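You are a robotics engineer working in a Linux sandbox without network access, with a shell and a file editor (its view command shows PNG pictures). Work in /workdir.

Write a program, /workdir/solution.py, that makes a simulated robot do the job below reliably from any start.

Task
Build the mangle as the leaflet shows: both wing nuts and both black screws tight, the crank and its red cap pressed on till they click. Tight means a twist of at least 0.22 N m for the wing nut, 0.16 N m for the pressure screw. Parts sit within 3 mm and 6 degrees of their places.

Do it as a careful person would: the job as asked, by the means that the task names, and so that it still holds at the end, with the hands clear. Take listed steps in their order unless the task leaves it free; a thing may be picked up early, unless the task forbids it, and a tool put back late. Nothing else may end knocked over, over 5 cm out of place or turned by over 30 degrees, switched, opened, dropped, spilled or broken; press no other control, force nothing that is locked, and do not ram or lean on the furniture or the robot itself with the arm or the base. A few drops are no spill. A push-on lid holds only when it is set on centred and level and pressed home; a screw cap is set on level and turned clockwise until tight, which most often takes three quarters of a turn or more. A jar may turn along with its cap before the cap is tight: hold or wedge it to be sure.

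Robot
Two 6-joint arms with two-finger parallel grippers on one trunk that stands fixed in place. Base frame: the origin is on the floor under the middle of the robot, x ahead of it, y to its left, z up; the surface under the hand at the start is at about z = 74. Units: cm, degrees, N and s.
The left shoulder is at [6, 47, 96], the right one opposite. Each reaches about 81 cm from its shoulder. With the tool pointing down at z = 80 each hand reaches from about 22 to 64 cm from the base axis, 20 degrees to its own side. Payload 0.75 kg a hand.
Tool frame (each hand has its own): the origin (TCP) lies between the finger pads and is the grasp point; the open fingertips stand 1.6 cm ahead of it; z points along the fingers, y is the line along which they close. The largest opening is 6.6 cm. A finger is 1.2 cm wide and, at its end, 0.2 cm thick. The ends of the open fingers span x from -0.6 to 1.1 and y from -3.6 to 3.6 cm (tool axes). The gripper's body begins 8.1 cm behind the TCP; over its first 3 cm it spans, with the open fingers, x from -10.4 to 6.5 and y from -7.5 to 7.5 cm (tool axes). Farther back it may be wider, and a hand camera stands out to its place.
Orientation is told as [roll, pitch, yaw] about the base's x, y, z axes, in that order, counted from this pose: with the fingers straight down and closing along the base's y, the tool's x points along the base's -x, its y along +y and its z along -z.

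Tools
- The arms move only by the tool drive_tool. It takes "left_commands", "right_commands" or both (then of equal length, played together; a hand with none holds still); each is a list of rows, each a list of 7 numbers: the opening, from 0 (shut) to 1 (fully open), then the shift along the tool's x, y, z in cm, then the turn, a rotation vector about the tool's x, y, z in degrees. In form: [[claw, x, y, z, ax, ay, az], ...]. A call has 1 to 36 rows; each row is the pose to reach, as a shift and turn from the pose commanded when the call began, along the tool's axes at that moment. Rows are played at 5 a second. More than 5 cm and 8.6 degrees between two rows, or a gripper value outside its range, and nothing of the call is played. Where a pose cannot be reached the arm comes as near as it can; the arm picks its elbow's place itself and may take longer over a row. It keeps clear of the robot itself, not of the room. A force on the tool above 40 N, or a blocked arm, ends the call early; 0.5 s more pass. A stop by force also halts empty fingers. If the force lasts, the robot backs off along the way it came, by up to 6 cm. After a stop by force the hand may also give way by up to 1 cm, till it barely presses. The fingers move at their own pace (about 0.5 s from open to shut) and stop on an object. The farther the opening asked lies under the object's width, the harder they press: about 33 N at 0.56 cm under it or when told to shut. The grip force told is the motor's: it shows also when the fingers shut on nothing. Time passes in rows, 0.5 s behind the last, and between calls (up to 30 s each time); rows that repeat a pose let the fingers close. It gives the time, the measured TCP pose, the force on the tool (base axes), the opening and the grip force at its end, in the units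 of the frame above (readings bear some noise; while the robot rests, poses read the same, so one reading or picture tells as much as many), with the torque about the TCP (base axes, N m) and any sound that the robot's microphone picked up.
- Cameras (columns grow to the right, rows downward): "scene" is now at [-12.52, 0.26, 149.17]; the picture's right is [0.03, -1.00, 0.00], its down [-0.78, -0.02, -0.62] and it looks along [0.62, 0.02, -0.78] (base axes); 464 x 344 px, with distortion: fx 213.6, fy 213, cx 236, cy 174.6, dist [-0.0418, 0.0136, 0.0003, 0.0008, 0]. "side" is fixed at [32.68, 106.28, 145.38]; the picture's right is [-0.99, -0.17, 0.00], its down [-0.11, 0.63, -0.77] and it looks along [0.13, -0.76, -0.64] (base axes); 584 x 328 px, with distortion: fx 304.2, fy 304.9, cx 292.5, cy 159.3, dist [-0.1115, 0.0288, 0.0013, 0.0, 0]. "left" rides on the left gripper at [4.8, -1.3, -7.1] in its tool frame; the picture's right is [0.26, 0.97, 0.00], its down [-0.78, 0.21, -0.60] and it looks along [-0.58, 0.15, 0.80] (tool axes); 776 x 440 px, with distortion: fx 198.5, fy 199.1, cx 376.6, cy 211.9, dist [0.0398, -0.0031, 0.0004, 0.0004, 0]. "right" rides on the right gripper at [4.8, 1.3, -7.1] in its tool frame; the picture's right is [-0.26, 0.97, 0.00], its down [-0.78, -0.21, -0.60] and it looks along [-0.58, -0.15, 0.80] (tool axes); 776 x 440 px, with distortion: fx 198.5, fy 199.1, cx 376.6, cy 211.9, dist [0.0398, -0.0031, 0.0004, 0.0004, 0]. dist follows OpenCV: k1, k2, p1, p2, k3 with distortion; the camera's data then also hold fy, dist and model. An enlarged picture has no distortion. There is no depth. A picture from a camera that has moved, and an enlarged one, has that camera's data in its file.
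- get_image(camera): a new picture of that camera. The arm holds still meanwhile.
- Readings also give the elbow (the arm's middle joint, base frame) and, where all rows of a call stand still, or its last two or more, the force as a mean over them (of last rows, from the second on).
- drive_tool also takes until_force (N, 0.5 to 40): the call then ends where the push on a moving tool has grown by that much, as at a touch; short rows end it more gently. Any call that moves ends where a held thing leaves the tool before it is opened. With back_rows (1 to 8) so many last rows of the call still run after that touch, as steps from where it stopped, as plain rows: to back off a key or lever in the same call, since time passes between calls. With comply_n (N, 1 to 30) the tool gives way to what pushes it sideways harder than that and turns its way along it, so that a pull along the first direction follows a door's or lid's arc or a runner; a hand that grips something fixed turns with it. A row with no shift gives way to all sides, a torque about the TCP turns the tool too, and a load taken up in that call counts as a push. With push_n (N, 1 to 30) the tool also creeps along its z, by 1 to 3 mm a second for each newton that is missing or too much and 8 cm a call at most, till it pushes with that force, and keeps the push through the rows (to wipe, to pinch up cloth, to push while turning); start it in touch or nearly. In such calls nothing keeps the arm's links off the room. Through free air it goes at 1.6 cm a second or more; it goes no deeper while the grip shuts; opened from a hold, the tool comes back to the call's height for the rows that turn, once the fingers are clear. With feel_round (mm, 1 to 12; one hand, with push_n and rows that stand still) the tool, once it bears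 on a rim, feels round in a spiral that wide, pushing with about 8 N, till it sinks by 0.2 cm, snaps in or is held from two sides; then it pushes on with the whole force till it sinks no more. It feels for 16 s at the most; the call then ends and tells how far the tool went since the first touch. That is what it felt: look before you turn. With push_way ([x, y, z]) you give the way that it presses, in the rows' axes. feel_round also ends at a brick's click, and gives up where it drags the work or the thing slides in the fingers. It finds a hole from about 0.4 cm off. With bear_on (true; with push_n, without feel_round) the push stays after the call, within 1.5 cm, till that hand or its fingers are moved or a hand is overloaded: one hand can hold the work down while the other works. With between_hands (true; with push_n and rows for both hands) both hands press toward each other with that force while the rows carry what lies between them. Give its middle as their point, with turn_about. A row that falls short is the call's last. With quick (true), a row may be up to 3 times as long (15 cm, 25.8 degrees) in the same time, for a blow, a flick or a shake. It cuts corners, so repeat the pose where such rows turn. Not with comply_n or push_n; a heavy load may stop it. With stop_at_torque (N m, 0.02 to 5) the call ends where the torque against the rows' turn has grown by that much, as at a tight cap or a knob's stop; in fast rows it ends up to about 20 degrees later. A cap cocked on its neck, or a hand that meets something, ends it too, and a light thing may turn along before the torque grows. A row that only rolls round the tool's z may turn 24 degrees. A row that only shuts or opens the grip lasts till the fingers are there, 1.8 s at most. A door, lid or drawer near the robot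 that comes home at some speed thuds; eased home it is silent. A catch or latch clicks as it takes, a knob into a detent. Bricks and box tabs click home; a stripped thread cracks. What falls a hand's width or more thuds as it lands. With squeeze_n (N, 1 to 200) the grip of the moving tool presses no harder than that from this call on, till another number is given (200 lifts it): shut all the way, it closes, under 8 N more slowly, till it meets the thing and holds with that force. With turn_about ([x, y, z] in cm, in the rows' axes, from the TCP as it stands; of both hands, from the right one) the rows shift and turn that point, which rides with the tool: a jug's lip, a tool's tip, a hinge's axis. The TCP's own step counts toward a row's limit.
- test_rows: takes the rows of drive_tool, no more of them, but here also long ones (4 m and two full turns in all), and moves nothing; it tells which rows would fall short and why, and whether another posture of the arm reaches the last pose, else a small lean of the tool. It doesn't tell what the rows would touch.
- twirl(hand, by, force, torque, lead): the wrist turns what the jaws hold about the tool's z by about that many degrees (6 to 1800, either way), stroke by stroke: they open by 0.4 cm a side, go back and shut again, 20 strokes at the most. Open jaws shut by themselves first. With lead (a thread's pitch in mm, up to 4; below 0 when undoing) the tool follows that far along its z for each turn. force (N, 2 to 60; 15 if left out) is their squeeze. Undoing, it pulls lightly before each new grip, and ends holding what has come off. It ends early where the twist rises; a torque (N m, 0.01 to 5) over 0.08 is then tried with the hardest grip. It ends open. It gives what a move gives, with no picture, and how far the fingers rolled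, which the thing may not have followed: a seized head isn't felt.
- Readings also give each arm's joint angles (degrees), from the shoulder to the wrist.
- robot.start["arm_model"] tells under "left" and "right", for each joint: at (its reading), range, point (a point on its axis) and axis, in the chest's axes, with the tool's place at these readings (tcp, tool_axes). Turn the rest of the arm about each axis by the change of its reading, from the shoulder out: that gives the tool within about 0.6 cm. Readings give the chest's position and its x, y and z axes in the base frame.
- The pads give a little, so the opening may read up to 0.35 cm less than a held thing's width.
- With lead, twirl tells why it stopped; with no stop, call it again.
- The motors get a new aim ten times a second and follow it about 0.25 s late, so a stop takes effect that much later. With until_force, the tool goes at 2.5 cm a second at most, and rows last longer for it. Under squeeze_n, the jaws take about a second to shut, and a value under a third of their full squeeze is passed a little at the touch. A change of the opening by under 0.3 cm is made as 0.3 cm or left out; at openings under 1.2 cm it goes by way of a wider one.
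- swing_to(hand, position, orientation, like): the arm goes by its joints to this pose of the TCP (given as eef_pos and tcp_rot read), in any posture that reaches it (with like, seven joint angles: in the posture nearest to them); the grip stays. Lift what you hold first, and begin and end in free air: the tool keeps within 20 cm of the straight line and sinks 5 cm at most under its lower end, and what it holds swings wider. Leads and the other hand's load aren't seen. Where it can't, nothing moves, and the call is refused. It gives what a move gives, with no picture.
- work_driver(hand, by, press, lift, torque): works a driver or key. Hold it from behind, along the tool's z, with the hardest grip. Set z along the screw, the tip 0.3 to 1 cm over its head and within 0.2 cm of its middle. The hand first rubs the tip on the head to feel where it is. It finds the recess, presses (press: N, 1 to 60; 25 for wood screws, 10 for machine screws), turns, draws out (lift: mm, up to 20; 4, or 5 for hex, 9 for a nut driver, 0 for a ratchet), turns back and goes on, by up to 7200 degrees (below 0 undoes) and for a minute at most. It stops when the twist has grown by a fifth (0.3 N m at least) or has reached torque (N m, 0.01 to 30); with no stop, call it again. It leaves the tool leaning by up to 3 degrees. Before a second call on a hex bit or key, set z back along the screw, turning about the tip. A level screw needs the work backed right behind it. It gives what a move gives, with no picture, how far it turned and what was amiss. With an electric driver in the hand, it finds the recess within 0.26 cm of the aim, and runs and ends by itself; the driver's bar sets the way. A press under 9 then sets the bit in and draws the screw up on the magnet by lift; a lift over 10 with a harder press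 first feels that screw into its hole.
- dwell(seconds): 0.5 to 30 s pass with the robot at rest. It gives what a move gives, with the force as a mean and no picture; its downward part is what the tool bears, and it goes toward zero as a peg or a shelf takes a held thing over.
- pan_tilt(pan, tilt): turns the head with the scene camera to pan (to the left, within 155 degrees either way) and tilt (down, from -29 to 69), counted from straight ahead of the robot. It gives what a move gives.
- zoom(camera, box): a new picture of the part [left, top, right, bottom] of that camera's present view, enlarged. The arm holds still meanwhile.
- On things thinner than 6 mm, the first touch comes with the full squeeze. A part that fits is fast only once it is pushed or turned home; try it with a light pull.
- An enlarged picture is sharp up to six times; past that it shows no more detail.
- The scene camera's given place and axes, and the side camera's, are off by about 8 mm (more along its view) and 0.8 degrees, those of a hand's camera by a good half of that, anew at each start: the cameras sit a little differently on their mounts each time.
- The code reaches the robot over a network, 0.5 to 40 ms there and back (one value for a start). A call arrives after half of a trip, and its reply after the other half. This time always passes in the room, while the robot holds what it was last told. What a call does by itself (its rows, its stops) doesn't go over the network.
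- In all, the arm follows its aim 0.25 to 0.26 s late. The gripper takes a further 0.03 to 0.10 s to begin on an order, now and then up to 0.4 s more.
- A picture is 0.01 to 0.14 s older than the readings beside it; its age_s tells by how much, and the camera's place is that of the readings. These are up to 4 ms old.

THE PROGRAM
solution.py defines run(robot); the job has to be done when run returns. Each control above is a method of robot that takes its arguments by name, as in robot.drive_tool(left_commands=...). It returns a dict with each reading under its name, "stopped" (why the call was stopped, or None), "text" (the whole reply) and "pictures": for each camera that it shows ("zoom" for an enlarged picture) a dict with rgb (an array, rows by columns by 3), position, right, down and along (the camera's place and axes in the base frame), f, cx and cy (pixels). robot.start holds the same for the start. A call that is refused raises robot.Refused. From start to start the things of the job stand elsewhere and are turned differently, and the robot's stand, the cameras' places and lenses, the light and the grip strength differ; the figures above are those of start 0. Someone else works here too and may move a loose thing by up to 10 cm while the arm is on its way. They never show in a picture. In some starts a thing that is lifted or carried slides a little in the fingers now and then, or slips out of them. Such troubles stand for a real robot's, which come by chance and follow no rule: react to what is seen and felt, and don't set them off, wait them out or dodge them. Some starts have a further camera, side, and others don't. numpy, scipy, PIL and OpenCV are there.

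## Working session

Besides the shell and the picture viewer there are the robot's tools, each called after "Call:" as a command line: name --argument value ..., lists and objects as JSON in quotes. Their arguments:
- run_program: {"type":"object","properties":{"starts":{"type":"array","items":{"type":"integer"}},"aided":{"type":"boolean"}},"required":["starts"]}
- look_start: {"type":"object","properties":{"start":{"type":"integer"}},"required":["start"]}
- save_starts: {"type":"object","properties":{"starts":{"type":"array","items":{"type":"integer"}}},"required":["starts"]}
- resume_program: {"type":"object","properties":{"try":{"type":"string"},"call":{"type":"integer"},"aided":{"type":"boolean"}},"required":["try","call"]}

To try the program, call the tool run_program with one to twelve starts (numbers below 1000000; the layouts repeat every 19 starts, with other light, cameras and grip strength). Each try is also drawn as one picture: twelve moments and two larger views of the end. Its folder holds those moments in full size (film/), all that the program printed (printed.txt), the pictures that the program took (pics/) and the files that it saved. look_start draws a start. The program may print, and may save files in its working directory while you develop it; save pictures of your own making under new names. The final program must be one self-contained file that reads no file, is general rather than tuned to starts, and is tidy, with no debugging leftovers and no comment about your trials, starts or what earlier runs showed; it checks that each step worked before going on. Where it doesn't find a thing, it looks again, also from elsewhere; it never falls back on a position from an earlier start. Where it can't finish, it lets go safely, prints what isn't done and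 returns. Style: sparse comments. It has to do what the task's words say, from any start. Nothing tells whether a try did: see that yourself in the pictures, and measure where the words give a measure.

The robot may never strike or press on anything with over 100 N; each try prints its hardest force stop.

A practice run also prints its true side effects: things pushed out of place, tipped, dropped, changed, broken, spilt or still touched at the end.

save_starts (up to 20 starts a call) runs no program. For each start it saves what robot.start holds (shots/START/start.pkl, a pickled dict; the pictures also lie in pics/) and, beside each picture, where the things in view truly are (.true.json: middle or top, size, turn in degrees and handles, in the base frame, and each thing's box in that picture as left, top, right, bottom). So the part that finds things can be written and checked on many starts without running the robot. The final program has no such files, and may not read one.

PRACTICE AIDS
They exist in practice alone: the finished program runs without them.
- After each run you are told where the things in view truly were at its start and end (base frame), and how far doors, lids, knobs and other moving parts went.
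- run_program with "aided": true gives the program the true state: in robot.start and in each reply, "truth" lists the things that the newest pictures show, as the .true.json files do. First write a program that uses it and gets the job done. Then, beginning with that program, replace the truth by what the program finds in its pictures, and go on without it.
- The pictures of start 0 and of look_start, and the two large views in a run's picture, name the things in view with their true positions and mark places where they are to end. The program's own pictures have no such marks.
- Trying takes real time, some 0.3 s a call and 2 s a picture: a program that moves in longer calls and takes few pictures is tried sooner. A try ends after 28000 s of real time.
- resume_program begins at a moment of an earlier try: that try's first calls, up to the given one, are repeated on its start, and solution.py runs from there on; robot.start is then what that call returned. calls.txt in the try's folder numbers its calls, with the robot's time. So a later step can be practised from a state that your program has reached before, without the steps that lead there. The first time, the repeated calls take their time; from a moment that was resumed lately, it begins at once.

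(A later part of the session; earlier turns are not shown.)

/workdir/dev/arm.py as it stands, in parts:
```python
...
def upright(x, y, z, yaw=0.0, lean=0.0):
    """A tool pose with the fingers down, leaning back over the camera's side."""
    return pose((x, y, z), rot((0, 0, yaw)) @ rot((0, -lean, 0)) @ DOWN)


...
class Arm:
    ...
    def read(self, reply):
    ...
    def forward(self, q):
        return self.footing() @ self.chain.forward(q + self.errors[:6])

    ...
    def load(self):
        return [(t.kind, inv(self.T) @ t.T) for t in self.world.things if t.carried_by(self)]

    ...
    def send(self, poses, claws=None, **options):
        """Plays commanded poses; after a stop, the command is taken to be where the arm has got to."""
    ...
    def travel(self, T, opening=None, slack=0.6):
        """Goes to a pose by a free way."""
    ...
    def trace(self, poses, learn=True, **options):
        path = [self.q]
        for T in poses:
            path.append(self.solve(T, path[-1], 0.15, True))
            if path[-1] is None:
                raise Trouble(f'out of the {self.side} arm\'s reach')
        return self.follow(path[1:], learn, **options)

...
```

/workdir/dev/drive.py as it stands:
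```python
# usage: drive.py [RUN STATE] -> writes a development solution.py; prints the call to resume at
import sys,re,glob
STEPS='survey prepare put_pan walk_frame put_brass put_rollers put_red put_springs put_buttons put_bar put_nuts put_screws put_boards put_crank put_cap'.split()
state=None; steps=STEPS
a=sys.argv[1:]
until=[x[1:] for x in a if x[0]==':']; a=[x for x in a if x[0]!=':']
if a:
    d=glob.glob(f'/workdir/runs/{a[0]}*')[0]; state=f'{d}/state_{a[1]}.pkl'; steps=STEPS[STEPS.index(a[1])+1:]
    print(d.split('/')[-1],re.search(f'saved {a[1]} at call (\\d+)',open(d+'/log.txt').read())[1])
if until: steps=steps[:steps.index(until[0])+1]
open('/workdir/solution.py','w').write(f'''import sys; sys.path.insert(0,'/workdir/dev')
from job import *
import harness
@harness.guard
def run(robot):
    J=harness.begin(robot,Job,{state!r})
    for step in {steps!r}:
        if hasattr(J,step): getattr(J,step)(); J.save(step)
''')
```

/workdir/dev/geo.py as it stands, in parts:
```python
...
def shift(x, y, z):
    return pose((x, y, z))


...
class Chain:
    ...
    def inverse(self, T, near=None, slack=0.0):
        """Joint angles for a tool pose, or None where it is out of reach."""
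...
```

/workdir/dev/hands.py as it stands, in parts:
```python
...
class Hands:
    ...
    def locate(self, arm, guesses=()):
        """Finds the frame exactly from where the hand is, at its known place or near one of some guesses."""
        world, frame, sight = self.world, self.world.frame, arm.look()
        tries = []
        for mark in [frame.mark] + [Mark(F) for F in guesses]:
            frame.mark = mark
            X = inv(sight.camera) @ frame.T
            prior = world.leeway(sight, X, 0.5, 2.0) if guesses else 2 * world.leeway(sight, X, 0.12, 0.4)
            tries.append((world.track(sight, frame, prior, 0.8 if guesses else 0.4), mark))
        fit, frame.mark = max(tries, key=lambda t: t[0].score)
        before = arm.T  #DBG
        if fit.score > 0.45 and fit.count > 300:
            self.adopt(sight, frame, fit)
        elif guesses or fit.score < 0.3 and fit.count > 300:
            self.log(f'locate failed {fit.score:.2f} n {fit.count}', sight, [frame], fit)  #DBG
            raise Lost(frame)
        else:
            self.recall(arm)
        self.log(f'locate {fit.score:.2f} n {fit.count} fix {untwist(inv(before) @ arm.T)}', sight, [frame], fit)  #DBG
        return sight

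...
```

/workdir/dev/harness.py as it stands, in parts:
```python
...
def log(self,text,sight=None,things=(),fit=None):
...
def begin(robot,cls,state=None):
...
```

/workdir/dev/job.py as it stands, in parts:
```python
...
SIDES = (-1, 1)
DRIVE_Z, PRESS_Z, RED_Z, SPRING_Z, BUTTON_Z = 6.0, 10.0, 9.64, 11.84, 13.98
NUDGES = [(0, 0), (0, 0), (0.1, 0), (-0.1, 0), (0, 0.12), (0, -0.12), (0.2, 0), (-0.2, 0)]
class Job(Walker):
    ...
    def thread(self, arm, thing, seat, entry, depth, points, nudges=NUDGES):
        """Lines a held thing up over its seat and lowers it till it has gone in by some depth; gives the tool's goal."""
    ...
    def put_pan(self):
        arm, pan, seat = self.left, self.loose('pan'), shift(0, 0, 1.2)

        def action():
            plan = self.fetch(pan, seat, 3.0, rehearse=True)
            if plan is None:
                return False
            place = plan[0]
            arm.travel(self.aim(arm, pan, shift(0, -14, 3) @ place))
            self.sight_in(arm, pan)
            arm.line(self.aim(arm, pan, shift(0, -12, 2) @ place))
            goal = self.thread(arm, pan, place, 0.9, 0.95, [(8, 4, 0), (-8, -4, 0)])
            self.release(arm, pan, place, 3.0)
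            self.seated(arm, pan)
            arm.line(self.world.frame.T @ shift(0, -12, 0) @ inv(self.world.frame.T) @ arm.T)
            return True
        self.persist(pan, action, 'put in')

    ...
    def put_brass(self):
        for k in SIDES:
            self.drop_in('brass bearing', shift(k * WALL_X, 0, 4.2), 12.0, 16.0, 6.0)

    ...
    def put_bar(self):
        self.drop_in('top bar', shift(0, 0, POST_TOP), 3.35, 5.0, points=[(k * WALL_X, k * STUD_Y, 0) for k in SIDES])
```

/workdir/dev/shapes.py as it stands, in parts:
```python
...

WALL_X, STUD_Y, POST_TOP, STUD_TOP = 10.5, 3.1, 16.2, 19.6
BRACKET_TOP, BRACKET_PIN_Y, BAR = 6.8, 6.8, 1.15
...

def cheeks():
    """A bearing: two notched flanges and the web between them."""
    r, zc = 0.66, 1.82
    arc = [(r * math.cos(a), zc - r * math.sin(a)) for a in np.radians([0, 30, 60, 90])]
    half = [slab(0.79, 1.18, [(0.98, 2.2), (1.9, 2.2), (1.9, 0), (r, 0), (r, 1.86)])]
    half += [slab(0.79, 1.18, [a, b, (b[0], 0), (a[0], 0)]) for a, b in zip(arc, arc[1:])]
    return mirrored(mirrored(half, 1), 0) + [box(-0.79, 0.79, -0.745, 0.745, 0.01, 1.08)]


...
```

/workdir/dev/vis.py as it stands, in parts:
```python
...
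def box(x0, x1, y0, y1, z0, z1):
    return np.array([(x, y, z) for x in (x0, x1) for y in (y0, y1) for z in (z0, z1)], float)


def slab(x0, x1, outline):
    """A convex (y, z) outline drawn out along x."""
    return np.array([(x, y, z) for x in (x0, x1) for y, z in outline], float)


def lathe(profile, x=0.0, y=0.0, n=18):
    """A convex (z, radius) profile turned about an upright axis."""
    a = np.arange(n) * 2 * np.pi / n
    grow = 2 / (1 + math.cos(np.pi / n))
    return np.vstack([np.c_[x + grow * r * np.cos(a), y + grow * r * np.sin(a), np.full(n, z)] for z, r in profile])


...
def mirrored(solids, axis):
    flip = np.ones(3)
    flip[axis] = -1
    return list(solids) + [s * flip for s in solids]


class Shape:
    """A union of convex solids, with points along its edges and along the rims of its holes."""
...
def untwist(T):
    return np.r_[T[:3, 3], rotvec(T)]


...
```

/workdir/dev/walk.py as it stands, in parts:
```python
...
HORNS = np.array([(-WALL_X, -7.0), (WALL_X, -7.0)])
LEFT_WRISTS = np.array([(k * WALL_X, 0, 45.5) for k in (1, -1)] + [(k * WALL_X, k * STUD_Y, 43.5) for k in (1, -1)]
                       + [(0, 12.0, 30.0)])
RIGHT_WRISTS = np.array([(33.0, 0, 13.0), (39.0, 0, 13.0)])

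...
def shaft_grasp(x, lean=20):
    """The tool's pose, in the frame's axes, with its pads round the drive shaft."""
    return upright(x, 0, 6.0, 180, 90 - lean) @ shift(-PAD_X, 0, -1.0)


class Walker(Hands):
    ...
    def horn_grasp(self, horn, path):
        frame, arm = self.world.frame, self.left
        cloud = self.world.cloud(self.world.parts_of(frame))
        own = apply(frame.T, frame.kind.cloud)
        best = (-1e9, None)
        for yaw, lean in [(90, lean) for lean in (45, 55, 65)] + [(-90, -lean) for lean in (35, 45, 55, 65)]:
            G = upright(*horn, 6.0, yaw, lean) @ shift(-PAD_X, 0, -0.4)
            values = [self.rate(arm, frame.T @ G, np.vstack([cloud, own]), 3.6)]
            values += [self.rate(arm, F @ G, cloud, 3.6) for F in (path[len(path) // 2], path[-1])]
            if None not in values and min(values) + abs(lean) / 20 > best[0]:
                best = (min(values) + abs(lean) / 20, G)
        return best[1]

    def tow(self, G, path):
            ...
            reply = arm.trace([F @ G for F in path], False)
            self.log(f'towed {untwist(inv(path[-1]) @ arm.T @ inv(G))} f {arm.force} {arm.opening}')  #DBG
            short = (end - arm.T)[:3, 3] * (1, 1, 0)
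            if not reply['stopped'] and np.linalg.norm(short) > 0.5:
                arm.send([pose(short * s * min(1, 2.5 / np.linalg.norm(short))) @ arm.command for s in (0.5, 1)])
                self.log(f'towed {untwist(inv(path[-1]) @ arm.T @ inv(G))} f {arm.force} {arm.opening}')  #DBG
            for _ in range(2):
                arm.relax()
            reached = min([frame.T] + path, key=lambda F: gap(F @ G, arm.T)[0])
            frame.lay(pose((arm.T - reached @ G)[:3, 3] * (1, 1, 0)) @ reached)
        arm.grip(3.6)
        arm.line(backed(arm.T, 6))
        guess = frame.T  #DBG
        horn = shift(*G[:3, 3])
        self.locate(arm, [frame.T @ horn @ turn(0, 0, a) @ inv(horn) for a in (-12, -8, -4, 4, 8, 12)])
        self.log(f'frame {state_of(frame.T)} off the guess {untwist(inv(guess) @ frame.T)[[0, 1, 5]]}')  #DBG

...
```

View /workdir/pics/a.png

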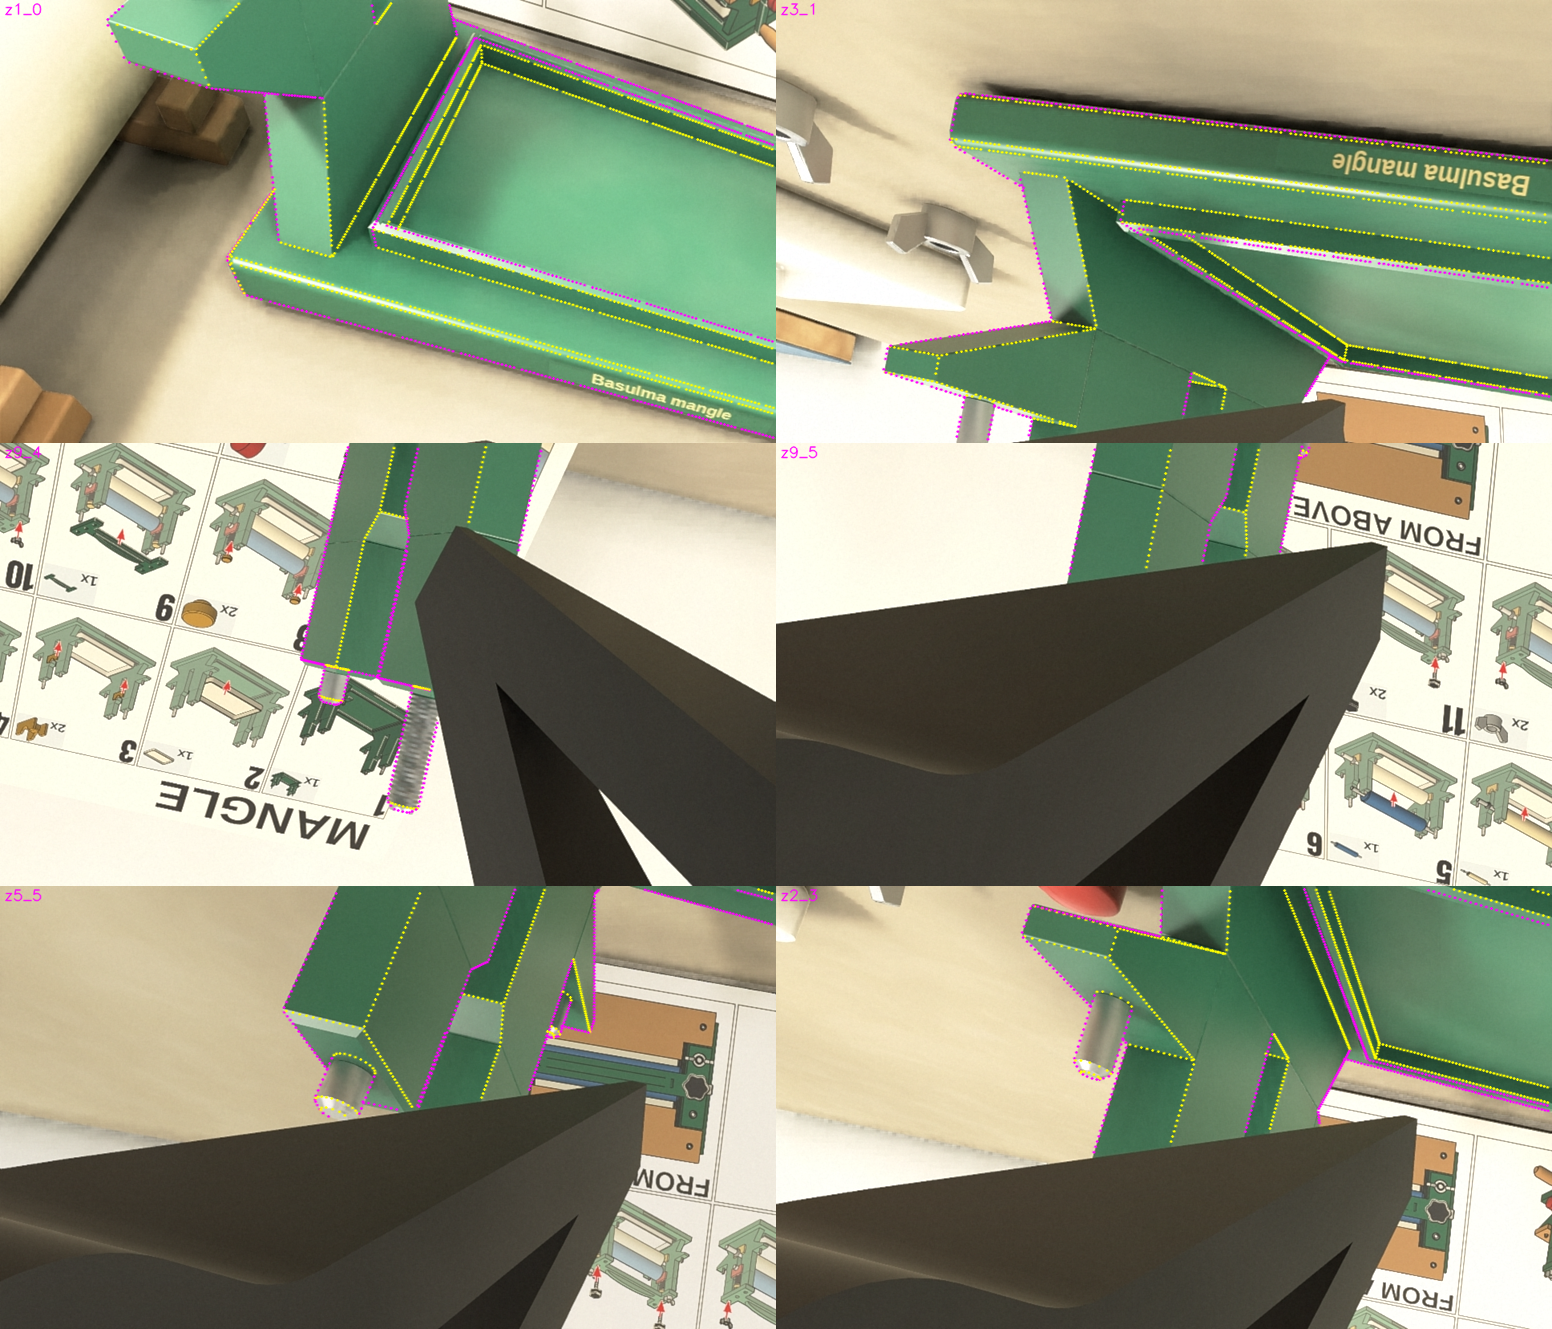

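```bash
cd /workdir/dev; python - <<'E'
s=open('shapes.py').read()
old=s[s.index("WALL_X, STUD_Y"):s.index("def cheeks")]
new='''WALL_X, STUD_Y, POST_TOP, STUD_TOP = 10.5, 3.1, 16.6, 19.6
FLOOR, SLOT_FOOT, BRACKET_TOP, BRACKET_PIN_Y, BAR = 1.6, 4.6, 7.2, 6.8, 1.15


def frame_shape():
    half = [slab(9.8, 11.2, [(0.82, SLOT_FOOT), (4.6, SLOT_FOOT), (4.6, 12.6), (1.5, 12.6), (0.82, 11.83)]),
            box(9.8, 11.2, 1.5, 4.6, 12.6, POST_TOP - 0.1),
            slab(9.8, 11.2, [(4.6, SLOT_FOOT), (8.6, 6.63), (8.6, BRACKET_TOP), (4.6, BRACKET_TOP)]),
            lathe([(BRACKET_TOP, 0.3), (8.6, 0.3), (8.75, 0.16)], WALL_X, BRACKET_PIN_Y, 12)]
    wall = mirrored(half, 1) + [slab(9.8, 11.2, [(-6.35, FLOOR), (6.35, FLOOR), (4.6, SLOT_FOOT), (-4.6, SLOT_FOOT)]),
                                box(8.62, 8.92, -5.16, 5.16, FLOOR, 2.15)]
    solids = mirrored(wall, 0) + mirrored([box(-8.92, 8.92, 5.16, 5.46, FLOOR, 2.15)], 1)
    solids.append(np.vstack([box(-12.17, 12.17, -7.41, 7.41, 0.48, 1.48), box(-12.05, 12.05, -7.3, 7.3, 0.36, FLOOR)]))
    for k in (1, -1):
        solids.append(lathe([(POST_TOP - 0.1, 0.38), (19.48, 0.38), (19.63, 0.24)], k * WALL_X, k * STUD_Y, 12))
        solids.append(lathe([(POST_TOP - 0.1, 0.37), (17.5, 0.37), (17.65, 0.23)], k * WALL_X, -k * STUD_Y, 12))
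    return Shape(solids, step=0.25, only=lambda p: p[:, 2] > 0.9, colours=['green'] * (len(solids) - 4) + ['steel'] * 4)


'''
s=s.replace(old,new); open('shapes.py','w').write(s)
s=open('walk.py').read()
s=s.replace("(k * WALL_X, 0, 45.5)","(k * WALL_X, 0, 45.9)").replace("k * STUD_Y, 43.5)","k * STUD_Y, 43.6)").replace("(0, 12.0, 30.0)","(0, 12.0, 30.4)")
s=s.replace("RIGHT_WRISTS = np.array([(33.0, 0, 13.0), (39.0, 0, 13.0)])","RIGHT_WRISTS = np.array([(33.0, 0, 13.4), (39.0, 0, 13.4)])\nDRIVE_Z = 6.4")
s=s.replace("upright(x, 0, 6.0, 180, 90 - lean)","upright(x, 0, DRIVE_Z, 180, 90 - lean)").replace("G = upright(*horn, 6.0, yaw, lean)","G = upright(*horn, 6.4, yaw, lean)")
s=s.replace("""            reached = min(""","""            self.log(f'relaxed {untwist(inv(path[-1]) @ arm.T @ inv(G))} f {arm.force} {arm.opening}')  #DBG
            reached = min(""")
open('walk.py','w').write(s)
s=open('job.py').read()
s=s.replace("DRIVE_Z, PRESS_Z, RED_Z, SPRING_Z, BUTTON_Z = 6.0, 10.0, 9.64, 11.84, 13.98","PRESS_Z, RED_Z, SPRING_Z, BUTTON_Z = 10.4, 10.04, 12.24, 14.38")
s=s.replace("shift(0, 0, 1.2)","shift(0, 0, FLOOR)").replace("shift(k * WALL_X, 0, 4.2)","shift(k * WALL_X, 0, SLOT_FOOT)").replace("POST_TOP), 3.35, 5.0","POST_TOP), 3.05, 5.0")
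s=s.replace("self.thread(arm, pan, place, 0.9, 0.95,","self.thread(arm, pan, place, 0.75, 0.8,")
open('job.py','w').write(s)
s=open('hands.py').read()
s=s.replace("if fit.score > 0.45 and fit.count > 300:","if fit.score > 0.4 and fit.count > 300:")
open('hands.py','w').write(s)
E
python drive.py :put_brass
```

```text
(no output)
```

Call:
run_program --starts '[0,15]'

```text
start 0: the program ran to its end; ended at 195 s after 147 calls; force stops 0; side effects: mg pan is still touched; mg frame is still touched; picture: runs/025_start0/film.png
truly, at the start (base frame, cm): mangle frame middle [55.0, 18.3, 83.8], turned -76.0 degrees; drip pan middle [63.8, -14.0, 75.0], turned -63.0 degrees; drive roller middle [44.7, 38.4, 76.8], turned -92.0 degrees; pressure roller middle [43.5, 46.1, 76.8], turned -92.0 degrees; top bar middle [35.6, 16.8, 75.3], turned -96.0 degrees; brass bearing middle [32.2, 0.1, 75.1], turned -85.0 degrees; sliding bearing middle [40.4, 1.4, 75.7], turned -98.0 degrees; coil spring middle [39.9, -11.9, 75.4], turned -96.0 degrees; spring button middle [34.6, -12.5, 74.7], turned -92.0 degrees; feed board middle [62.6, 56.1, 74.5], turned 6.0 degrees; brass bearing middle [31.9, -5.5, 75.1], turned -104.0 degrees; sliding bearing middle [38.6, -5.5, 75.7], turned -114.0 degrees; coil spring middle [36.9, -17.0, 75.4], turned -90.0 degrees; spring button middle [44.0, -24.0, 74.7], turned -64.0 degrees; feed board middle [48.4, 67.7, 74.5], turned -2.0 degrees; wing nut middle [46.4, -0.5, 75.0], turned -2.0 degrees
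truly, at the end (base frame, cm): mangle frame middle [54.8, 18.1, 83.8], turned -75.0 degrees; drip pan middle [55.1, 18.1, 77.5], turned -76.0 degrees; drive roller middle [44.7, 38.4, 76.8], turned -92.0 degrees; pressure roller middle [43.5, 46.1, 76.8], turned -92.0 degrees; top bar middle [45.7, 79.4, 75.3], turned 0.0 degrees; brass bearing middle [32.2, 0.1, 75.1], turned -85.0 degrees; sliding bearing middle [40.4, 1.4, 75.7], turned -98.0 degrees; coil spring middle [39.9, -11.9, 75.4], turned -96.0 degrees; spring button middle [34.6, -12.5, 74.7], turned -92.0 degrees; feed board middle [62.6, 56.1, 74.5], turned 6.0 degrees; brass bearing middle [31.9, -5.5, 75.1], turned -104.0 degrees; sliding bearing middle [38.6, -5.5, 75.7], turned -114.0 degrees; coil spring middle [36.9, -17.0, 75.4], turned -90.0 degrees; spring button middle [44.0, -24.0, 74.7], turned -64.0 degrees; feed board middle [48.4, 67.7, 74.5], turned -2.0 degrees; wing nut middle [46.4, -0.5, 75.0], turned -2.0 degrees
job.py", line 86, in thread
    raise Trouble(f'the {thing.name} does not go in')
world.Trouble: the pan does not go in

real 162

start 15: the program ran to its end; ended at 214 s after 163 calls; force stops 0; side effects: mg pan is still touched; mg frame is still touched; picture: runs/025_start15/film.png
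truly, at the start (base frame, cm): mangle frame middle [56.1, 30.5, 83.8], turned -97.0 degrees; drip pan middle [57.3, -7.7, 75.0], turned -82.0 degrees; drive roller middle [52.2, 48.6, 76.8], turned -91.0 degrees; pressure roller middle [50.9, 56.3, 76.8], turned -91.0 degrees; top bar middle [34.8, 31.5, 75.3], turned -100.0 degrees; brass bearing middle [31.7, 12.6, 75.1], turned -89.0 degrees; sliding bearing middle [39.8, 15.3, 75.7], turned -93.0 degrees; coil spring middle [38.8, 0.4, 75.4], turned -88.0 degrees; spring button middle [32.9, 2.2, 74.7], turned -116.0 degrees; feed board middle [60.2, 66.1, 74.5], turned 7.0 degrees; brass bearing middle [31.6, 7.4, 75.1], turned -69.0 degrees; sliding bearing middle [39.4, 10.5, 75.7], turned -86.0 degrees; coil spring middle [43.6, 0.7, 75.4], turned -67.0 degrees; spring button middle [34.4, -2.6, 74.7], turned -116.0 degrees; feed board middle [58.6, 79.5, 74.5], turned 2.0 degrees; wing nut middle [55.6, 7.3, 75.0], turned 5.0 degrees
truly, at the end (base frame, cm): mangle frame middle [56.1, 30.5, 83.8], turned -97.0 degrees; drip pan middle [56.2, 30.6, 77.4], turned -96.0 degrees; drive roller middle [52.2, 48.6, 76.8], turned -91.0 degrees; pressure roller middle [50.9, 56.3, 76.8], turned -91.0 degrees; top bar middle [37.5, 75.7, 75.3], turned 76.0 degrees; brass bearing middle [31.7, 12.6, 75.1], turned -89.0 degrees; sliding bearing middle [39.8, 15.3, 75.7], turned -93.0 degrees; coil spring middle [38.8, 0.4, 75.4], turned -88.0 degrees; spring button middle [32.9, 2.2, 74.7], turned -116.0 degrees; feed board middle [60.2, 66.1, 74.5], turned 7.0 degrees; brass bearing middle [31.6, 7.4, 75.1], turned -69.0 degrees; sliding bearing middle [39.4, 10.5, 75.7], turned -86.0 degrees; coil spring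 middle [43.6, 0.7, 75.4], turned -67.0 degrees; spring button middle [34.4, -2.6, 74.7], turned -116.0 degrees; feed board middle [58.6, 79.5, 74.5], turned 2.0 degrees; wing nut middle [55.6, 7.3, 75.0], turned 5.0 degrees
job.py", line 86, in thread
    raise Trouble(f'the {thing.name} does not go in')
world.Trouble: the pan does not go in

real 179
```

```bash
cd /workdir/runs; for r in 025_start0 025_start15; do tail -n +2 $r/log.txt | cut -c1-150 | grep -v "^  File\|^    " | grep -v "calibrate right" | head -42; done
```

```text
[25 51s] calibrate left mount 0.85 [-0.   0.   0.   0.7  0.5  0.2  0.1  0.3  0.  -0.   0.   0. ] <5>
[27 55s] calibrate left mount 0.90 [-0.2 -0.1  0.   1.   0.7 -0.4  0.2  0.2  0.  -0.1  0.1  0.1] <6>
[29 61s] calibrate left mount 0.89 [-0.3 -0.1 -0.3  1.3  1.3 -0.9  0.4 -0.  -0.3 -0.2 -0.1  0.2] <7>
[29 61s] === saved survey at call 29
[29 61s] shift top bar by left to [46. 80.] 180 lean 0
[31 67s] spot top bar 0.67 <8>
[37 73s] take top bar left miss [ 0.1  -0.08  0.2   0.17  0.07  0.31] opening 2.56 settle [0.27, 0.14, 0.17, 0.28]
[40 81s] holds top bar 0.69 [ 0.    0.   -0.   -0.37 -0.54 -0.26] <9>
[44 85s] === saved prepare at call 44
[44 85s] shift pan by right to [37. 16.] 105 lean 35
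[47 92s] spot pan 0.70 <10>
[52 97s] take pan right miss [-0.05  0.13 -0.01 -0.24 -0.15 -0.24] opening 0.22 settle [0.32, 0.03]
[55 103s] holds pan 0.58 [-0.13  0.02  0.15 -0.01  0.86 -0.3 ] <11>
[60 108s] fetch pan lean 15 height 0.0
[63 118s] locate 0.61 n 949 fix [ 0.19  0.02  0.06  0.21 -0.19  0.19] <12>
[65 123s] spot pan 0.71 <13>
[72 130s] take pan left miss [-0.36  0.09 -0.13 -0.16 -0.42  0.08] opening 0.22 settle [0.33, 0.11, 0.34, 0.31]
[75 132s] holds pan 0.64 [ 0.2  -0.01  0.03  0.56  0.21 -0.38] <14>
[78 136s] holds pan 0.66 [ 0.08 -0.    0.01 -0.07 -0.18  0.02] <15>
[82 139s]   settle [0.33, 0.16, 0.17, 0.13, 0.17]
[83 140s]   sink 0.74 miss [-0.06 -0.04  0.05] 0.1 fz 1.2
[84 141s]   sink 0.47 miss [-0.09  0.17  0.27] 0.2 fz 2.4
[85 142s]   sink 0.21 miss [-0.08  0.13  0.34] 0.2 fz 3.6
[86 144s]   sink -0.05 miss [-0.1   0.16  0.41] 0.2 fz 7.1
[88 145s] holds pan 0.66 [ 0.01 -0.   -0.04  0.24 -2.79  0.05] <16>
[92 148s]   settle [0.71, 0.23, 0.25, 0.21, 0.31]
[93 149s]   sink 0.74 miss [-0.02  0.12  0.01] 0.2 fz 2.1
[94 150s]   sink 0.47 miss [-0.05  0.1   0.08] 0.2 fz 2.8
[95 151s]   sink 0.21 miss [-0.07  0.15  0.2 ] 0.2 fz 8.0
[96 153s]   sink -0.05 miss [-0.07  0.15  0.46] 0.2 fz 10.5
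[98 153s] holds pan 0.67 [-0.01 -0.   -0.02 -0.03 -2.4   0.1 ] <17>
[102 156s]   settle [0.34, 0.13, 0.08, 0.1, 0.2]
[103 158s]   sink 0.74 miss [ 0.13 -0.06  0.05] 0.2 fz 2.4
[104 159s]   sink 0.47 miss [ 0.12 -0.04  0.24] 0.2 fz 4.1
[105 160s]   sink 0.21 miss [ 0.08 -0.03  0.22] 0.2 fz 5.4
[106 162s]   sink -0.05 miss [ 0.08 -0.01  0.48] 0.2 fz 9.4
[108 162s] holds pan 0.66 [ 0.06  0.01  0.    0.07 -2.42  0.08] <18>
[112 165s]   settle [0.45, 0.27, 0.25, 0.29, 0.28]
[113 166s]   sink 0.74 miss [-0.16  0.1   0.11] 0.2 fz 4.8
[114 167s]   sink 0.47 miss [-0.14  0.24  0.36] 0.5 fz 7.1
[115 169s]   sink 0.21 miss [-0.13  0.31  0.46] 0.4 fz 7.2
[117 170s] holds pan 0.66 [ 0.02 -0.   -0.03 -0.18 -0.11 -0.2 ] <19>
[26 52s] calibrate left mount 0.92 [-0.2 -0.  -0.1  2.9 -1.6  4.1  0.2 -0.1 -0.1 -0.1 -0.   0.1] <5>
[28 56s] calibrate left mount 0.87 [-0.5 -0.1  0.   3.9 -1.8  2.6  0.4 -0.3  0.  -0.2  0.1  0.3] <6>
[30 62s] calibrate left mount 0.85 [-0.3 -0.1 -0.3  3.2 -1.6  3.3  0.2 -0.2 -0.  -0.4  0.3  0.1] <7>
[30 62s] === saved survey at call 30
[30 62s] shift top bar by left to [38. 75.] -105 lean 0
[32 69s] spot top bar 0.65 <8>
[36 73s] take top bar left miss [ 0.03  0.01  0.05 -0.25  0.17  0.47] opening 2.58 settle [0.34, 0.06]
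[40 83s] holds top bar 0.70 [-0.2   0.06  0.12  0.12 -0.89 -0.23] <9>
[44 87s] === saved prepare at call 44
[44 87s] shift pan by right to [56. -6.] 90 lean 12
[47 93s] spot pan 0.72 <10>
[55 100s] take pan right miss [ 0.07 -0.09  0.08  0.05 -0.14 -0.31] opening 0.21 settle [0.39, 0.24, 0.25, 0.13]
[58 102s] holds pan 0.52 [ 0.02  0.02 -0.04  0.52  0.47  0.09] <11>
[62 106s] shift pan by left to [37. 30.] 105 lean 35
[65 114s] spot pan 0.68 <12>
[71 120s] take pan left miss [-0.04  0.06 -0.02 -0.27  0.12  0.52] opening 0.21 settle [0.39, 0.14, 0.19, 0.11]
[74 127s] holds pan 0.37 [ 0.01  0.06 -0.03  0.39 -0.71  0.6 ] <13>
[79 132s] fetch pan lean 15 height 0.0
[81 139s] locate 0.56 n 737 fix [ 0.12  0.05 -0.14 -0.09 -0.22 -0.03] <14>
[83 145s] spot pan 0.71 <15>
[89 151s] take pan left miss [-0.13  0.09  0.05 -0.06 -0.31  0.05] opening 0.21 settle [0.27, 0.05]
[92 153s] holds pan 0.63 [-0.08  0.01  0.04  0.04  0.18  0.19] <16>
[95 157s] holds pan 0.64 [ 0.1  -0.   -0.06 -0.28  0.01  0.07] <17>
[99 160s]   settle [0.22, 0.1, 0.12, 0.22, 0.13]
[100 161s]   sink 0.74 miss [ 0.08 -0.01  0.2 ] 0.1 fz -2.1
[101 163s]   sink 0.47 miss [-0.06 -0.04  0.11] 0.2 fz 0.0
[102 164s]   sink 0.21 miss [-0.05 -0.02  0.24] 0.1 fz -0.9
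[103 165s]   sink -0.05 miss [-0.06  0.09  0.46] 0.4 fz 6.9
[105 166s] holds pan 0.62 [ 0.12 -0.01 -0.06 -0.38 -0.12  0.06] <18>
[109 169s]   settle [0.19, 0.25, 0.12, 0.08, 0.16]
[110 170s]   sink 0.74 miss [ 0.02 -0.12  0.03] 0.4 fz 2.0
[111 171s]   sink 0.47 miss [0.04 0.11 0.28] 0.3 fz 1.6
[112 172s]   sink 0.21 miss [0.02 0.09 0.3 ] 0.2 fz 8.4
[113 174s]   sink -0.05 miss [0.02 0.09 0.55] 0.3 fz 11.8
[115 174s] holds pan 0.64 [ 0.03 -0.   -0.06 -0.26 -2.29 -0.01] <19>
[119 178s]   settle [0.28, 0.19, 0.14, 0.2, 0.15]
[120 179s]   sink 0.74 miss [-0.01 -0.04  0.01] 0.2 fz 2.1
[121 180s]   sink 0.47 miss [-0.    0.01  0.26] 0.1 fz 0.3
[122 181s]   sink 0.21 miss [0.06 0.14 0.47] 0.1 fz 3.8
[124 182s] holds pan 0.64 [-0.01 -0.01 -0.06 -0.26 -1.51 -0.1 ] <20>
[128 185s]   settle [0.39, 0.24, 0.15, 0.22, 0.22]
[129 186s]   sink 0.74 miss [0.14 0.04 0.2 ] 0.6 fz -1.2
```

```bash
cd /workdir/dev; cat > ../solution.py <<'E'
import sys; sys.path.insert(0,'/workdir/dev')
from job import *
import harness,pickle
@harness.guard
def run(robot):
    J=harness.begin(robot,Job,'/workdir/runs/025_start0/state_prepare.pkl')
    arm=J.left; out=[]
    arm.travel(upright(42,15,100,0,0),3.0)
    def go(tag,c,rows=1):
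        arm.send([arm.chain.forward(c)]*rows); out.append((tag,arm.reply['time'],c.copy(),arm.q.copy(),arm.force.copy()))
    c0=arm.chain.inverse(arm.command,arm.q); c=c0.copy()
    step=np.array([.08,.1,.12,.08,.08,.1])
    for sign,n in ((1,14),(-1,24),(1,24)):
        for i in range(n): c=c+sign*step; go('ramp',c)
    for i in range(4): go('hold',c,5)
    for k in range(3):
        for s in (-1,1):
            c=c+s*step*25; go('jump',c)
            for i in range(3): go('hold',c)
    pickle.dump(out,open('trace.pkl','wb'))
E
```

```text
(no output)
```

Call:
resume_program --try "025_start0" --call 44

```text
start 0: the program ran to its end; ended at 159 s after 91 calls; force stops 0; side effects: none; picture: runs/026_start0/film.png
truly, at the start (base frame, cm): mangle frame middle [55.0, 18.3, 83.8], turned -76.0 degrees; drip pan middle [63.8, -14.0, 75.0], turned -63.0 degrees; drive roller middle [44.7, 38.4, 76.8], turned -92.0 degrees; pressure roller middle [43.5, 46.1, 76.8], turned -92.0 degrees; top bar middle [35.6, 16.8, 75.3], turned -96.0 degrees; brass bearing middle [32.2, 0.1, 75.1], turned -85.0 degrees; sliding bearing middle [40.4, 1.4, 75.7], turned -98.0 degrees; coil spring middle [39.9, -11.9, 75.4], turned -96.0 degrees; spring button middle [34.6, -12.5, 74.7], turned -92.0 degrees; feed board middle [62.6, 56.1, 74.5], turned 6.0 degrees; brass bearing middle [31.9, -5.5, 75.1], turned -104.0 degrees; sliding bearing middle [38.6, -5.5, 75.7], turned -114.0 degrees; coil spring middle [36.9, -17.0, 75.4], turned -90.0 degrees; spring button middle [44.0, -24.0, 74.7], turned -64.0 degrees; feed board middle [48.4, 67.7, 74.5], turned -2.0 degrees; wing nut middle [46.4, -0.5, 75.0], turned -2.0 degrees
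truly, at the end (base frame, cm): mangle frame middle [55.0, 18.3, 83.8], turned -76.0 degrees; drip pan middle [63.8, -14.0, 75.0], turned -63.0 degrees; drive roller middle [44.7, 38.4, 76.8], turned -92.0 degrees; pressure roller middle [43.5, 46.1, 76.8], turned -92.0 degrees; top bar middle [45.7, 79.4, 75.3], turned 0.0 degrees; brass bearing middle [32.2, 0.1, 75.1], turned -85.0 degrees; sliding bearing middle [40.4, 1.4, 75.7], turned -98.0 degrees; coil spring middle [39.9, -11.9, 75.4], turned -96.0 degrees; spring button middle [34.6, -12.5, 74.7], turned -92.0 degrees; feed board middle [62.6, 56.1, 74.5], turned 6.0 degrees; brass bearing middle [31.9, -5.5, 75.1], turned -104.0 degrees; sliding bearing middle [38.6, -5.5, 75.7], turned -114.0 degrees; coil spring middle [36.9, -17.0, 75.4], turned -90.0 degrees; spring button middle [44.0, -24.0, 74.7], turned -64.0 degrees; feed board middle [48.4, 67.7, 74.5], turned -2.0 degrees; wing nut middle [46.4, -0.5, 75.0], turned -2.0 degrees
real 41
```

```bash
cd /workdir/dev; python - <<'E'
import pickle,numpy as np,glob
np.set_printoptions(precision=2,suppress=True,linewidth=200,floatmode='fixed',sign=' ')
o=pickle.load(open(sorted(glob.glob('../runs/026*/trace.pkl'))[0],'rb'))
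for i,(tag,t,c,q,f) in enumerate(o):
    if i%1==0: print(tag[0],f'{t:.1f}','lag',q-c,'dq',q-o[i-1][3] if i else '')
E
```

```text
r 91.3 lag [-0.20  1.60  0.71 -0.19 -0.49 -0.25] dq 
r 92.1 lag [-0.25  1.43  0.71  0.01 -0.33 -0.33] dq [ 0.03 -0.07  0.12  0.27  0.24  0.02]
r 92.8 lag [-0.32  1.35  0.56 -0.07 -0.40 -0.42] dq [ 0.01  0.02 -0.02 -0.00  0.01  0.01]
r 93.5 lag [-0.24  1.27  0.43 -0.11  0.14 -0.36] dq [ 0.16  0.03 -0.01  0.05  0.62  0.16]
r 94.2 lag [-0.22  1.19  0.42 -0.25 -0.27 -0.36] dq [ 0.10  0.02  0.10 -0.06 -0.34  0.10]
r 94.9 lag [-0.16  1.09  0.30 -0.27 -0.14 -0.42] dq [ 0.14 -0.00  0.00  0.06  0.21  0.04]
r 95.6 lag [-0.20  0.95  0.43 -0.01 -0.06 -0.19] dq [ 0.04 -0.04  0.25  0.34  0.16  0.33]
r 96.4 lag [-0.32  0.82  0.59 -0.02 -0.46 -0.33] dq [-0.04 -0.03  0.28  0.07 -0.32 -0.04]
r 97.2 lag [-0.16  0.71  0.45 -0.17 -0.15 -0.19] dq [ 0.24 -0.01 -0.02 -0.08  0.39  0.24]
r 97.9 lag [-0.21  0.65  0.43 -0.19 -0.17 -0.26] dq [ 0.04  0.04  0.10  0.07  0.07  0.04]
r 98.6 lag [-0.31  0.57  0.32 -0.13 -0.13 -0.39] dq [-0.03  0.02  0.01  0.14  0.12 -0.03]
r 99.3 lag [-0.38  0.61  0.29 -0.08 -0.15 -0.48] dq [ 0.01  0.14  0.09  0.14  0.06  0.00]
r 100.2 lag [-0.24  0.48  0.69 -0.15 -0.58 -0.35] dq [ 0.23 -0.02  0.52  0.00 -0.35  0.23]
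r 101.0 lag [-0.32  0.41  0.61 -0.03 -0.37 -0.47] dq [-0.01  0.03  0.04  0.21  0.29 -0.02]
r 101.7 lag [-0.21  0.64  0.78  0.04 -0.06 -0.35] dq [ 0.03  0.14  0.05 -0.01  0.23  0.02]
r 102.4 lag [-0.16  0.87  0.69  0.13 -0.04 -0.27] dq [-0.02  0.13 -0.21  0.00 -0.06 -0.02]
r 103.1 lag [-0.06  0.96  0.59  0.21  0.28 -0.15] dq [ 0.02 -0.01 -0.23  0.00  0.24  0.02]
r 103.8 lag [ 0.00  1.03  0.69  0.01  0.12 -0.06] dq [-0.02 -0.03 -0.01 -0.28 -0.24 -0.00]
r 104.5 lag [ 0.08  1.13  0.80  0.09  0.22  0.04] dq [ 0.00 -0.00 -0.02  0.00  0.02 -0.00]
r 105.4 lag [ 0.17  1.26  0.87  0.04 -0.26  0.16] dq [ 0.01  0.04 -0.04 -0.13 -0.56  0.02]
r 106.2 lag [ 0.23  1.35  0.97  0.11  0.14  0.23] dq [-0.03 -0.02 -0.03 -0.01  0.33 -0.03]
r 106.9 lag [ 0.33  1.46  0.97  0.06  0.04  0.36] dq [ 0.02  0.01 -0.12 -0.14 -0.18  0.03]
r 107.6 lag [ 0.25  1.54  0.78  0.14  0.31  0.31] dq [-0.15 -0.02 -0.31  0.00  0.19 -0.15]
r 108.3 lag [ 0.14  1.60  0.73  0.09 -0.11  0.22] dq [-0.19 -0.04 -0.16 -0.13 -0.51 -0.18]
r 109.1 lag [ 0.17  1.70  0.83  0.17 -0.01  0.27] dq [-0.05  0.00 -0.02  0.00  0.02 -0.05]
r 109.8 lag [ 0.31  1.75  0.67  0.18  0.33  0.42] dq [ 0.05 -0.05 -0.28 -0.07  0.26  0.05]
r 110.5 lag [ 0.34  1.83  0.66  0.06 -0.08  0.49] dq [-0.04 -0.02 -0.13 -0.20 -0.49 -0.04]
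r 111.2 lag [ 0.28  1.79  0.91  0.14  0.15  0.45] dq [-0.14 -0.14  0.13 -0.00  0.15 -0.14]
r 111.9 lag [ 0.29  1.69  1.01  0.03 -0.20  0.48] dq [-0.07 -0.20 -0.01 -0.19 -0.43 -0.07]
r 112.6 lag [ 0.32  1.83  0.79  0.11  0.32  0.42] dq [-0.05  0.05 -0.34 -0.00  0.44 -0.16]
r 113.4 lag [ 0.36  1.67  1.04 -0.00 -0.12  0.48] dq [-0.04 -0.26  0.13 -0.19 -0.51 -0.04]
r 114.1 lag [ 0.24  1.80  0.69  0.08  0.40  0.38] dq [-0.19  0.03 -0.47  0.01  0.43 -0.20]
r 114.8 lag [ 0.30  1.60  0.78  0.05 -0.04  0.44] dq [-0.02 -0.30 -0.03 -0.11 -0.52 -0.03]
r 115.5 lag [ 0.28  1.66  0.96  0.13  0.15  0.44] dq [-0.10 -0.04  0.06 -0.00  0.12 -0.10]
r 116.2 lag [ 0.29  1.62  0.95  0.03 -0.14  0.47] dq [-0.07 -0.14 -0.13 -0.18 -0.37 -0.07]
r 117.0 lag [ 0.22  1.70  1.08  0.18  0.15  0.42] dq [-0.15 -0.01  0.01  0.07  0.21 -0.15]
r 117.7 lag [ 0.23  1.70  1.11  0.13  0.14  0.44] dq [-0.07 -0.10 -0.09 -0.13 -0.10 -0.08]
r 118.4 lag [ 0.19  1.67  1.28  0.19  0.07 -0.08] dq [-0.12 -0.14  0.05 -0.02 -0.15 -0.63]
r 119.1 lag [ 0.07  1.53  1.04  0.12 -0.14 -0.13] dq [-0.04 -0.04 -0.12  0.01 -0.12  0.05]
r 119.8 lag [ 0.02  1.44  0.88 -0.03 -0.25 -0.20] dq [ 0.03  0.01 -0.04 -0.07 -0.04  0.03]
r 120.5 lag [-0.07  1.30  0.80 -0.07 -0.12 -0.02] dq [-0.01 -0.03  0.04  0.04  0.22  0.29]
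r 121.2 lag [-0.15  1.28  0.56 -0.15 -0.02 -0.11] dq [ 0.00  0.08 -0.12 -0.01  0.18  0.00]
r 122.0 lag [-0.20  1.13  0.50  0.04  0.05 -0.19] dq [ 0.03 -0.05  0.06  0.27  0.15  0.03]
r 122.8 lag [-0.30  1.04  0.46  0.03 -0.04 -0.30] dq [-0.02  0.01  0.08  0.07 -0.01 -0.02]
r 123.5 lag [-0.34  0.88  0.56 -0.06 -0.28 -0.26] dq [ 0.04 -0.05  0.22 -0.01 -0.16  0.15]
r 124.2 lag [-0.31  0.82  0.53 -0.16 -0.20 -0.24] dq [ 0.11  0.03  0.09 -0.02  0.16  0.12]
r 124.9 lag [-0.20  0.70  0.65 -0.18 -0.44 -0.15] dq [ 0.18 -0.01  0.25  0.06 -0.16  0.19]
r 125.7 lag [-0.29  0.53  0.69 -0.14  0.10 -0.25] dq [-0.00 -0.07  0.16  0.11  0.62  0.00]
r 126.4 lag [-0.26  0.49  0.51 -0.22 -0.25 -0.25] dq [ 0.10  0.06 -0.06  0.01 -0.27  0.10]
r 127.1 lag [-0.24  0.55  0.55 -0.19  0.20 -0.33] dq [ 0.10  0.16  0.16  0.11  0.53  0.01]
r 127.8 lag [-0.26  0.47  0.40 -0.26 -0.14 -0.38] dq [ 0.06  0.01 -0.03  0.01 -0.26  0.06]
r 128.5 lag [-0.29  0.38  0.41 -0.21 -0.07 -0.42] dq [ 0.05  0.01  0.13  0.13  0.15  0.05]
r 129.2 lag [-0.34  0.40  0.37 -0.16 -0.07 -0.49] dq [ 0.03  0.13  0.08  0.13  0.08  0.03]
r 130.0 lag [-0.29  0.57  0.24 -0.11  0.03 -0.46] dq [ 0.13  0.27 -0.01  0.12  0.17  0.13]
r 130.7 lag [-0.26  0.42  0.56 -0.20 -0.45 -0.45] dq [ 0.11 -0.05  0.45 -0.00 -0.39  0.11]
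r 131.4 lag [-0.30  0.42  0.43 -0.08 -0.25 -0.51] dq [ 0.04  0.10 -0.02  0.20  0.27  0.04]
r 132.1 lag [-0.32  0.37  0.36 -0.02 -0.29 -0.15] dq [ 0.06  0.05  0.06  0.13  0.05  0.46]
r 132.8 lag [-0.31  0.58  0.34 -0.12  0.08 -0.06] dq [ 0.09  0.31  0.09 -0.02  0.44  0.19]
r 133.6 lag [-0.22  0.51  0.28 -0.27 -0.17  0.01] dq [ 0.17  0.03  0.06 -0.07 -0.16  0.17]
r 134.3 lag [-0.30  0.52  0.18 -0.14 -0.16 -0.10] dq [-0.00  0.11  0.02  0.21  0.09 -0.01]
r 135.0 lag [-0.39  0.44  0.41 -0.01 -0.40 -0.21] dq [-0.01  0.02  0.35  0.21 -0.16 -0.01]
r 135.7 lag [-0.40  0.58  0.36 -0.10  0.06 -0.16] dq [ 0.06  0.24  0.07 -0.01  0.54  0.16]
h 137.2 lag [-0.30  0.69  0.31 -0.10  0.14 -0.06] dq [ 0.10  0.11 -0.04  0.00  0.07  0.10]
h 138.7 lag [-0.29  0.69  0.35 -0.10  0.10 -0.04] dq [ 0.02  0.00  0.04  0.00 -0.04  0.02]
h 140.2 lag [-0.27  0.69  0.37 -0.10  0.08 -0.12] dq [ 0.02 -0.00  0.02 -0.00 -0.02 -0.08]
h 141.8 lag [-0.26  0.68  0.43 -0.10  0.03 -0.11] dq [ 0.01 -0.01  0.06  0.00 -0.05  0.01]
j 142.5 lag [ 0.06  1.92  0.93  0.32  0.41  0.39] dq [-1.68 -1.26 -2.50 -1.58 -1.63 -2.00]
h 143.2 lag [ 0.02  1.82  0.90  0.28  0.18  0.14] dq [-0.04 -0.10 -0.03 -0.04 -0.23 -0.25]
h 143.9 lag [ 0.02  1.70  1.03  0.29  0.02  0.14] dq [-0.00 -0.11  0.13  0.01 -0.16 -0.01]
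h 144.6 lag [ 0.02  1.74  0.94  0.29  0.08  0.14] dq [ 0.00  0.03 -0.09  0.00  0.06 -0.00]
j 145.4 lag [ 0.04  0.46  0.06 -0.23 -0.37  0.00] dq [ 2.02  1.22  2.12  1.48  1.55  2.36]
h 146.1 lag [ 0.07  0.59  0.01 -0.09 -0.02  0.03] dq [ 0.03  0.13 -0.05  0.14  0.35  0.03]
h 146.8 lag [ 0.07  0.58  0.07 -0.09 -0.07  0.02] dq [-0.01 -0.01  0.06 -0.00 -0.05 -0.01]
h 147.5 lag [ 0.07  0.56  0.11 -0.09 -0.10  0.03] dq [ 0.01 -0.02  0.04  0.00 -0.03  0.01]
j 148.2 lag [ 0.08  1.82  1.31  0.26  0.06  0.32] dq [-1.99 -1.24 -1.81 -1.65 -1.84 -2.20]
h 148.9 lag [ 0.10  1.86  1.09  0.19  0.16  0.33] dq [ 0.01  0.04 -0.22 -0.07  0.10  0.01]
h 149.7 lag [ 0.08  1.76  1.21  0.20 -0.01  0.32] dq [-0.01 -0.10  0.12  0.01 -0.17 -0.01]
h 150.4 lag [ 0.09  1.80  1.10  0.20  0.07  0.32] dq [ 0.00  0.03 -0.11  0.00  0.08 -0.00]
j 151.3 lag [-0.13  0.52  0.42 -0.02 -0.30 -0.18] dq [ 1.78  1.22  2.32  1.78  1.63  2.00]
h 152.0 lag [-0.14  0.65  0.36  0.05 -0.15 -0.19] dq [-0.00  0.13 -0.06  0.07  0.15 -0.01]
h 152.7 lag [-0.13  0.63  0.38  0.05 -0.16 -0.18] dq [ 0.01 -0.02  0.03  0.00 -0.01  0.01]
h 153.4 lag [-0.12  0.65  0.38  0.05 -0.16 -0.17] dq [ 0.01  0.02 -0.01  0.00 -0.01  0.01]
j 154.2 lag [ 0.29  2.03  0.94  0.03  0.41  0.44] dq [-1.59 -1.12 -2.43 -2.02 -1.42 -1.89]
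h 154.9 lag [ 0.25  2.06  0.54  0.05  0.50  0.38] dq [-0.04  0.03 -0.40  0.02  0.09 -0.06]
h 155.6 lag [ 0.27  2.02  0.55 -0.02  0.45  0.40] dq [ 0.02 -0.04  0.01 -0.07 -0.04  0.02]
h 156.3 lag [ 0.27  2.06  0.46 -0.02  0.51  0.40] dq [ 0.00  0.03 -0.09  0.00  0.06 -0.00]
j 157.0 lag [-0.11  0.24  0.53 -0.16 -0.55 -0.15] dq [ 1.62  0.68  3.07  1.86  0.94  1.95]
h 157.8 lag [-0.06  0.26  0.69 -0.16 -0.58 -0.10] dq [ 0.05  0.02  0.16 -0.00 -0.04  0.05]
h 158.5 lag [-0.03  0.32  0.64 -0.23 -0.52 -0.07] dq [ 0.03  0.06 -0.05 -0.07  0.06  0.03]
h 159.2 lag [-0.02  0.30  0.70 -0.23 -0.57 -0.06] dq [ 0.01 -0.01  0.06  0.00 -0.05  0.01]
```

```bash
cd /workdir/dev; cat > ../solution.py <<'E'
import sys; sys.path.insert(0,'/workdir/dev')
from job import *
import harness,pickle
@harness.guard
def run(robot):
    J=harness.begin(robot,Job,'/workdir/runs/025_start0/state_prepare.pkl')
    arm=J.left; out=[]
    arm.travel(upright(42,15,100,0,0),3.0)
    def go(tag,c,rows=1):
        r=arm.send([arm.chain.forward(c)]*rows); p=robot.get_image(camera='left')['pictures']['left']; p={k:v for k,v in p.items() if k!='rgb'}
        out.append((tag,c.copy(),{k:v for k,v in r.items() if k!='pictures'},p))
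    c0=arm.chain.inverse(arm.command,arm.q); c=c0.copy()
    step=np.array([.08,.1,.12,.08,.08,.1])
    for sign,n in ((1,18),(-1,22)):
        for i in range(n): c=c+sign*step; go('ramp',c)
    pickle.dump((out,arm.chain,arm.told_mount),open('trace.pkl','wb'))
E
```

```text
(no output)
```

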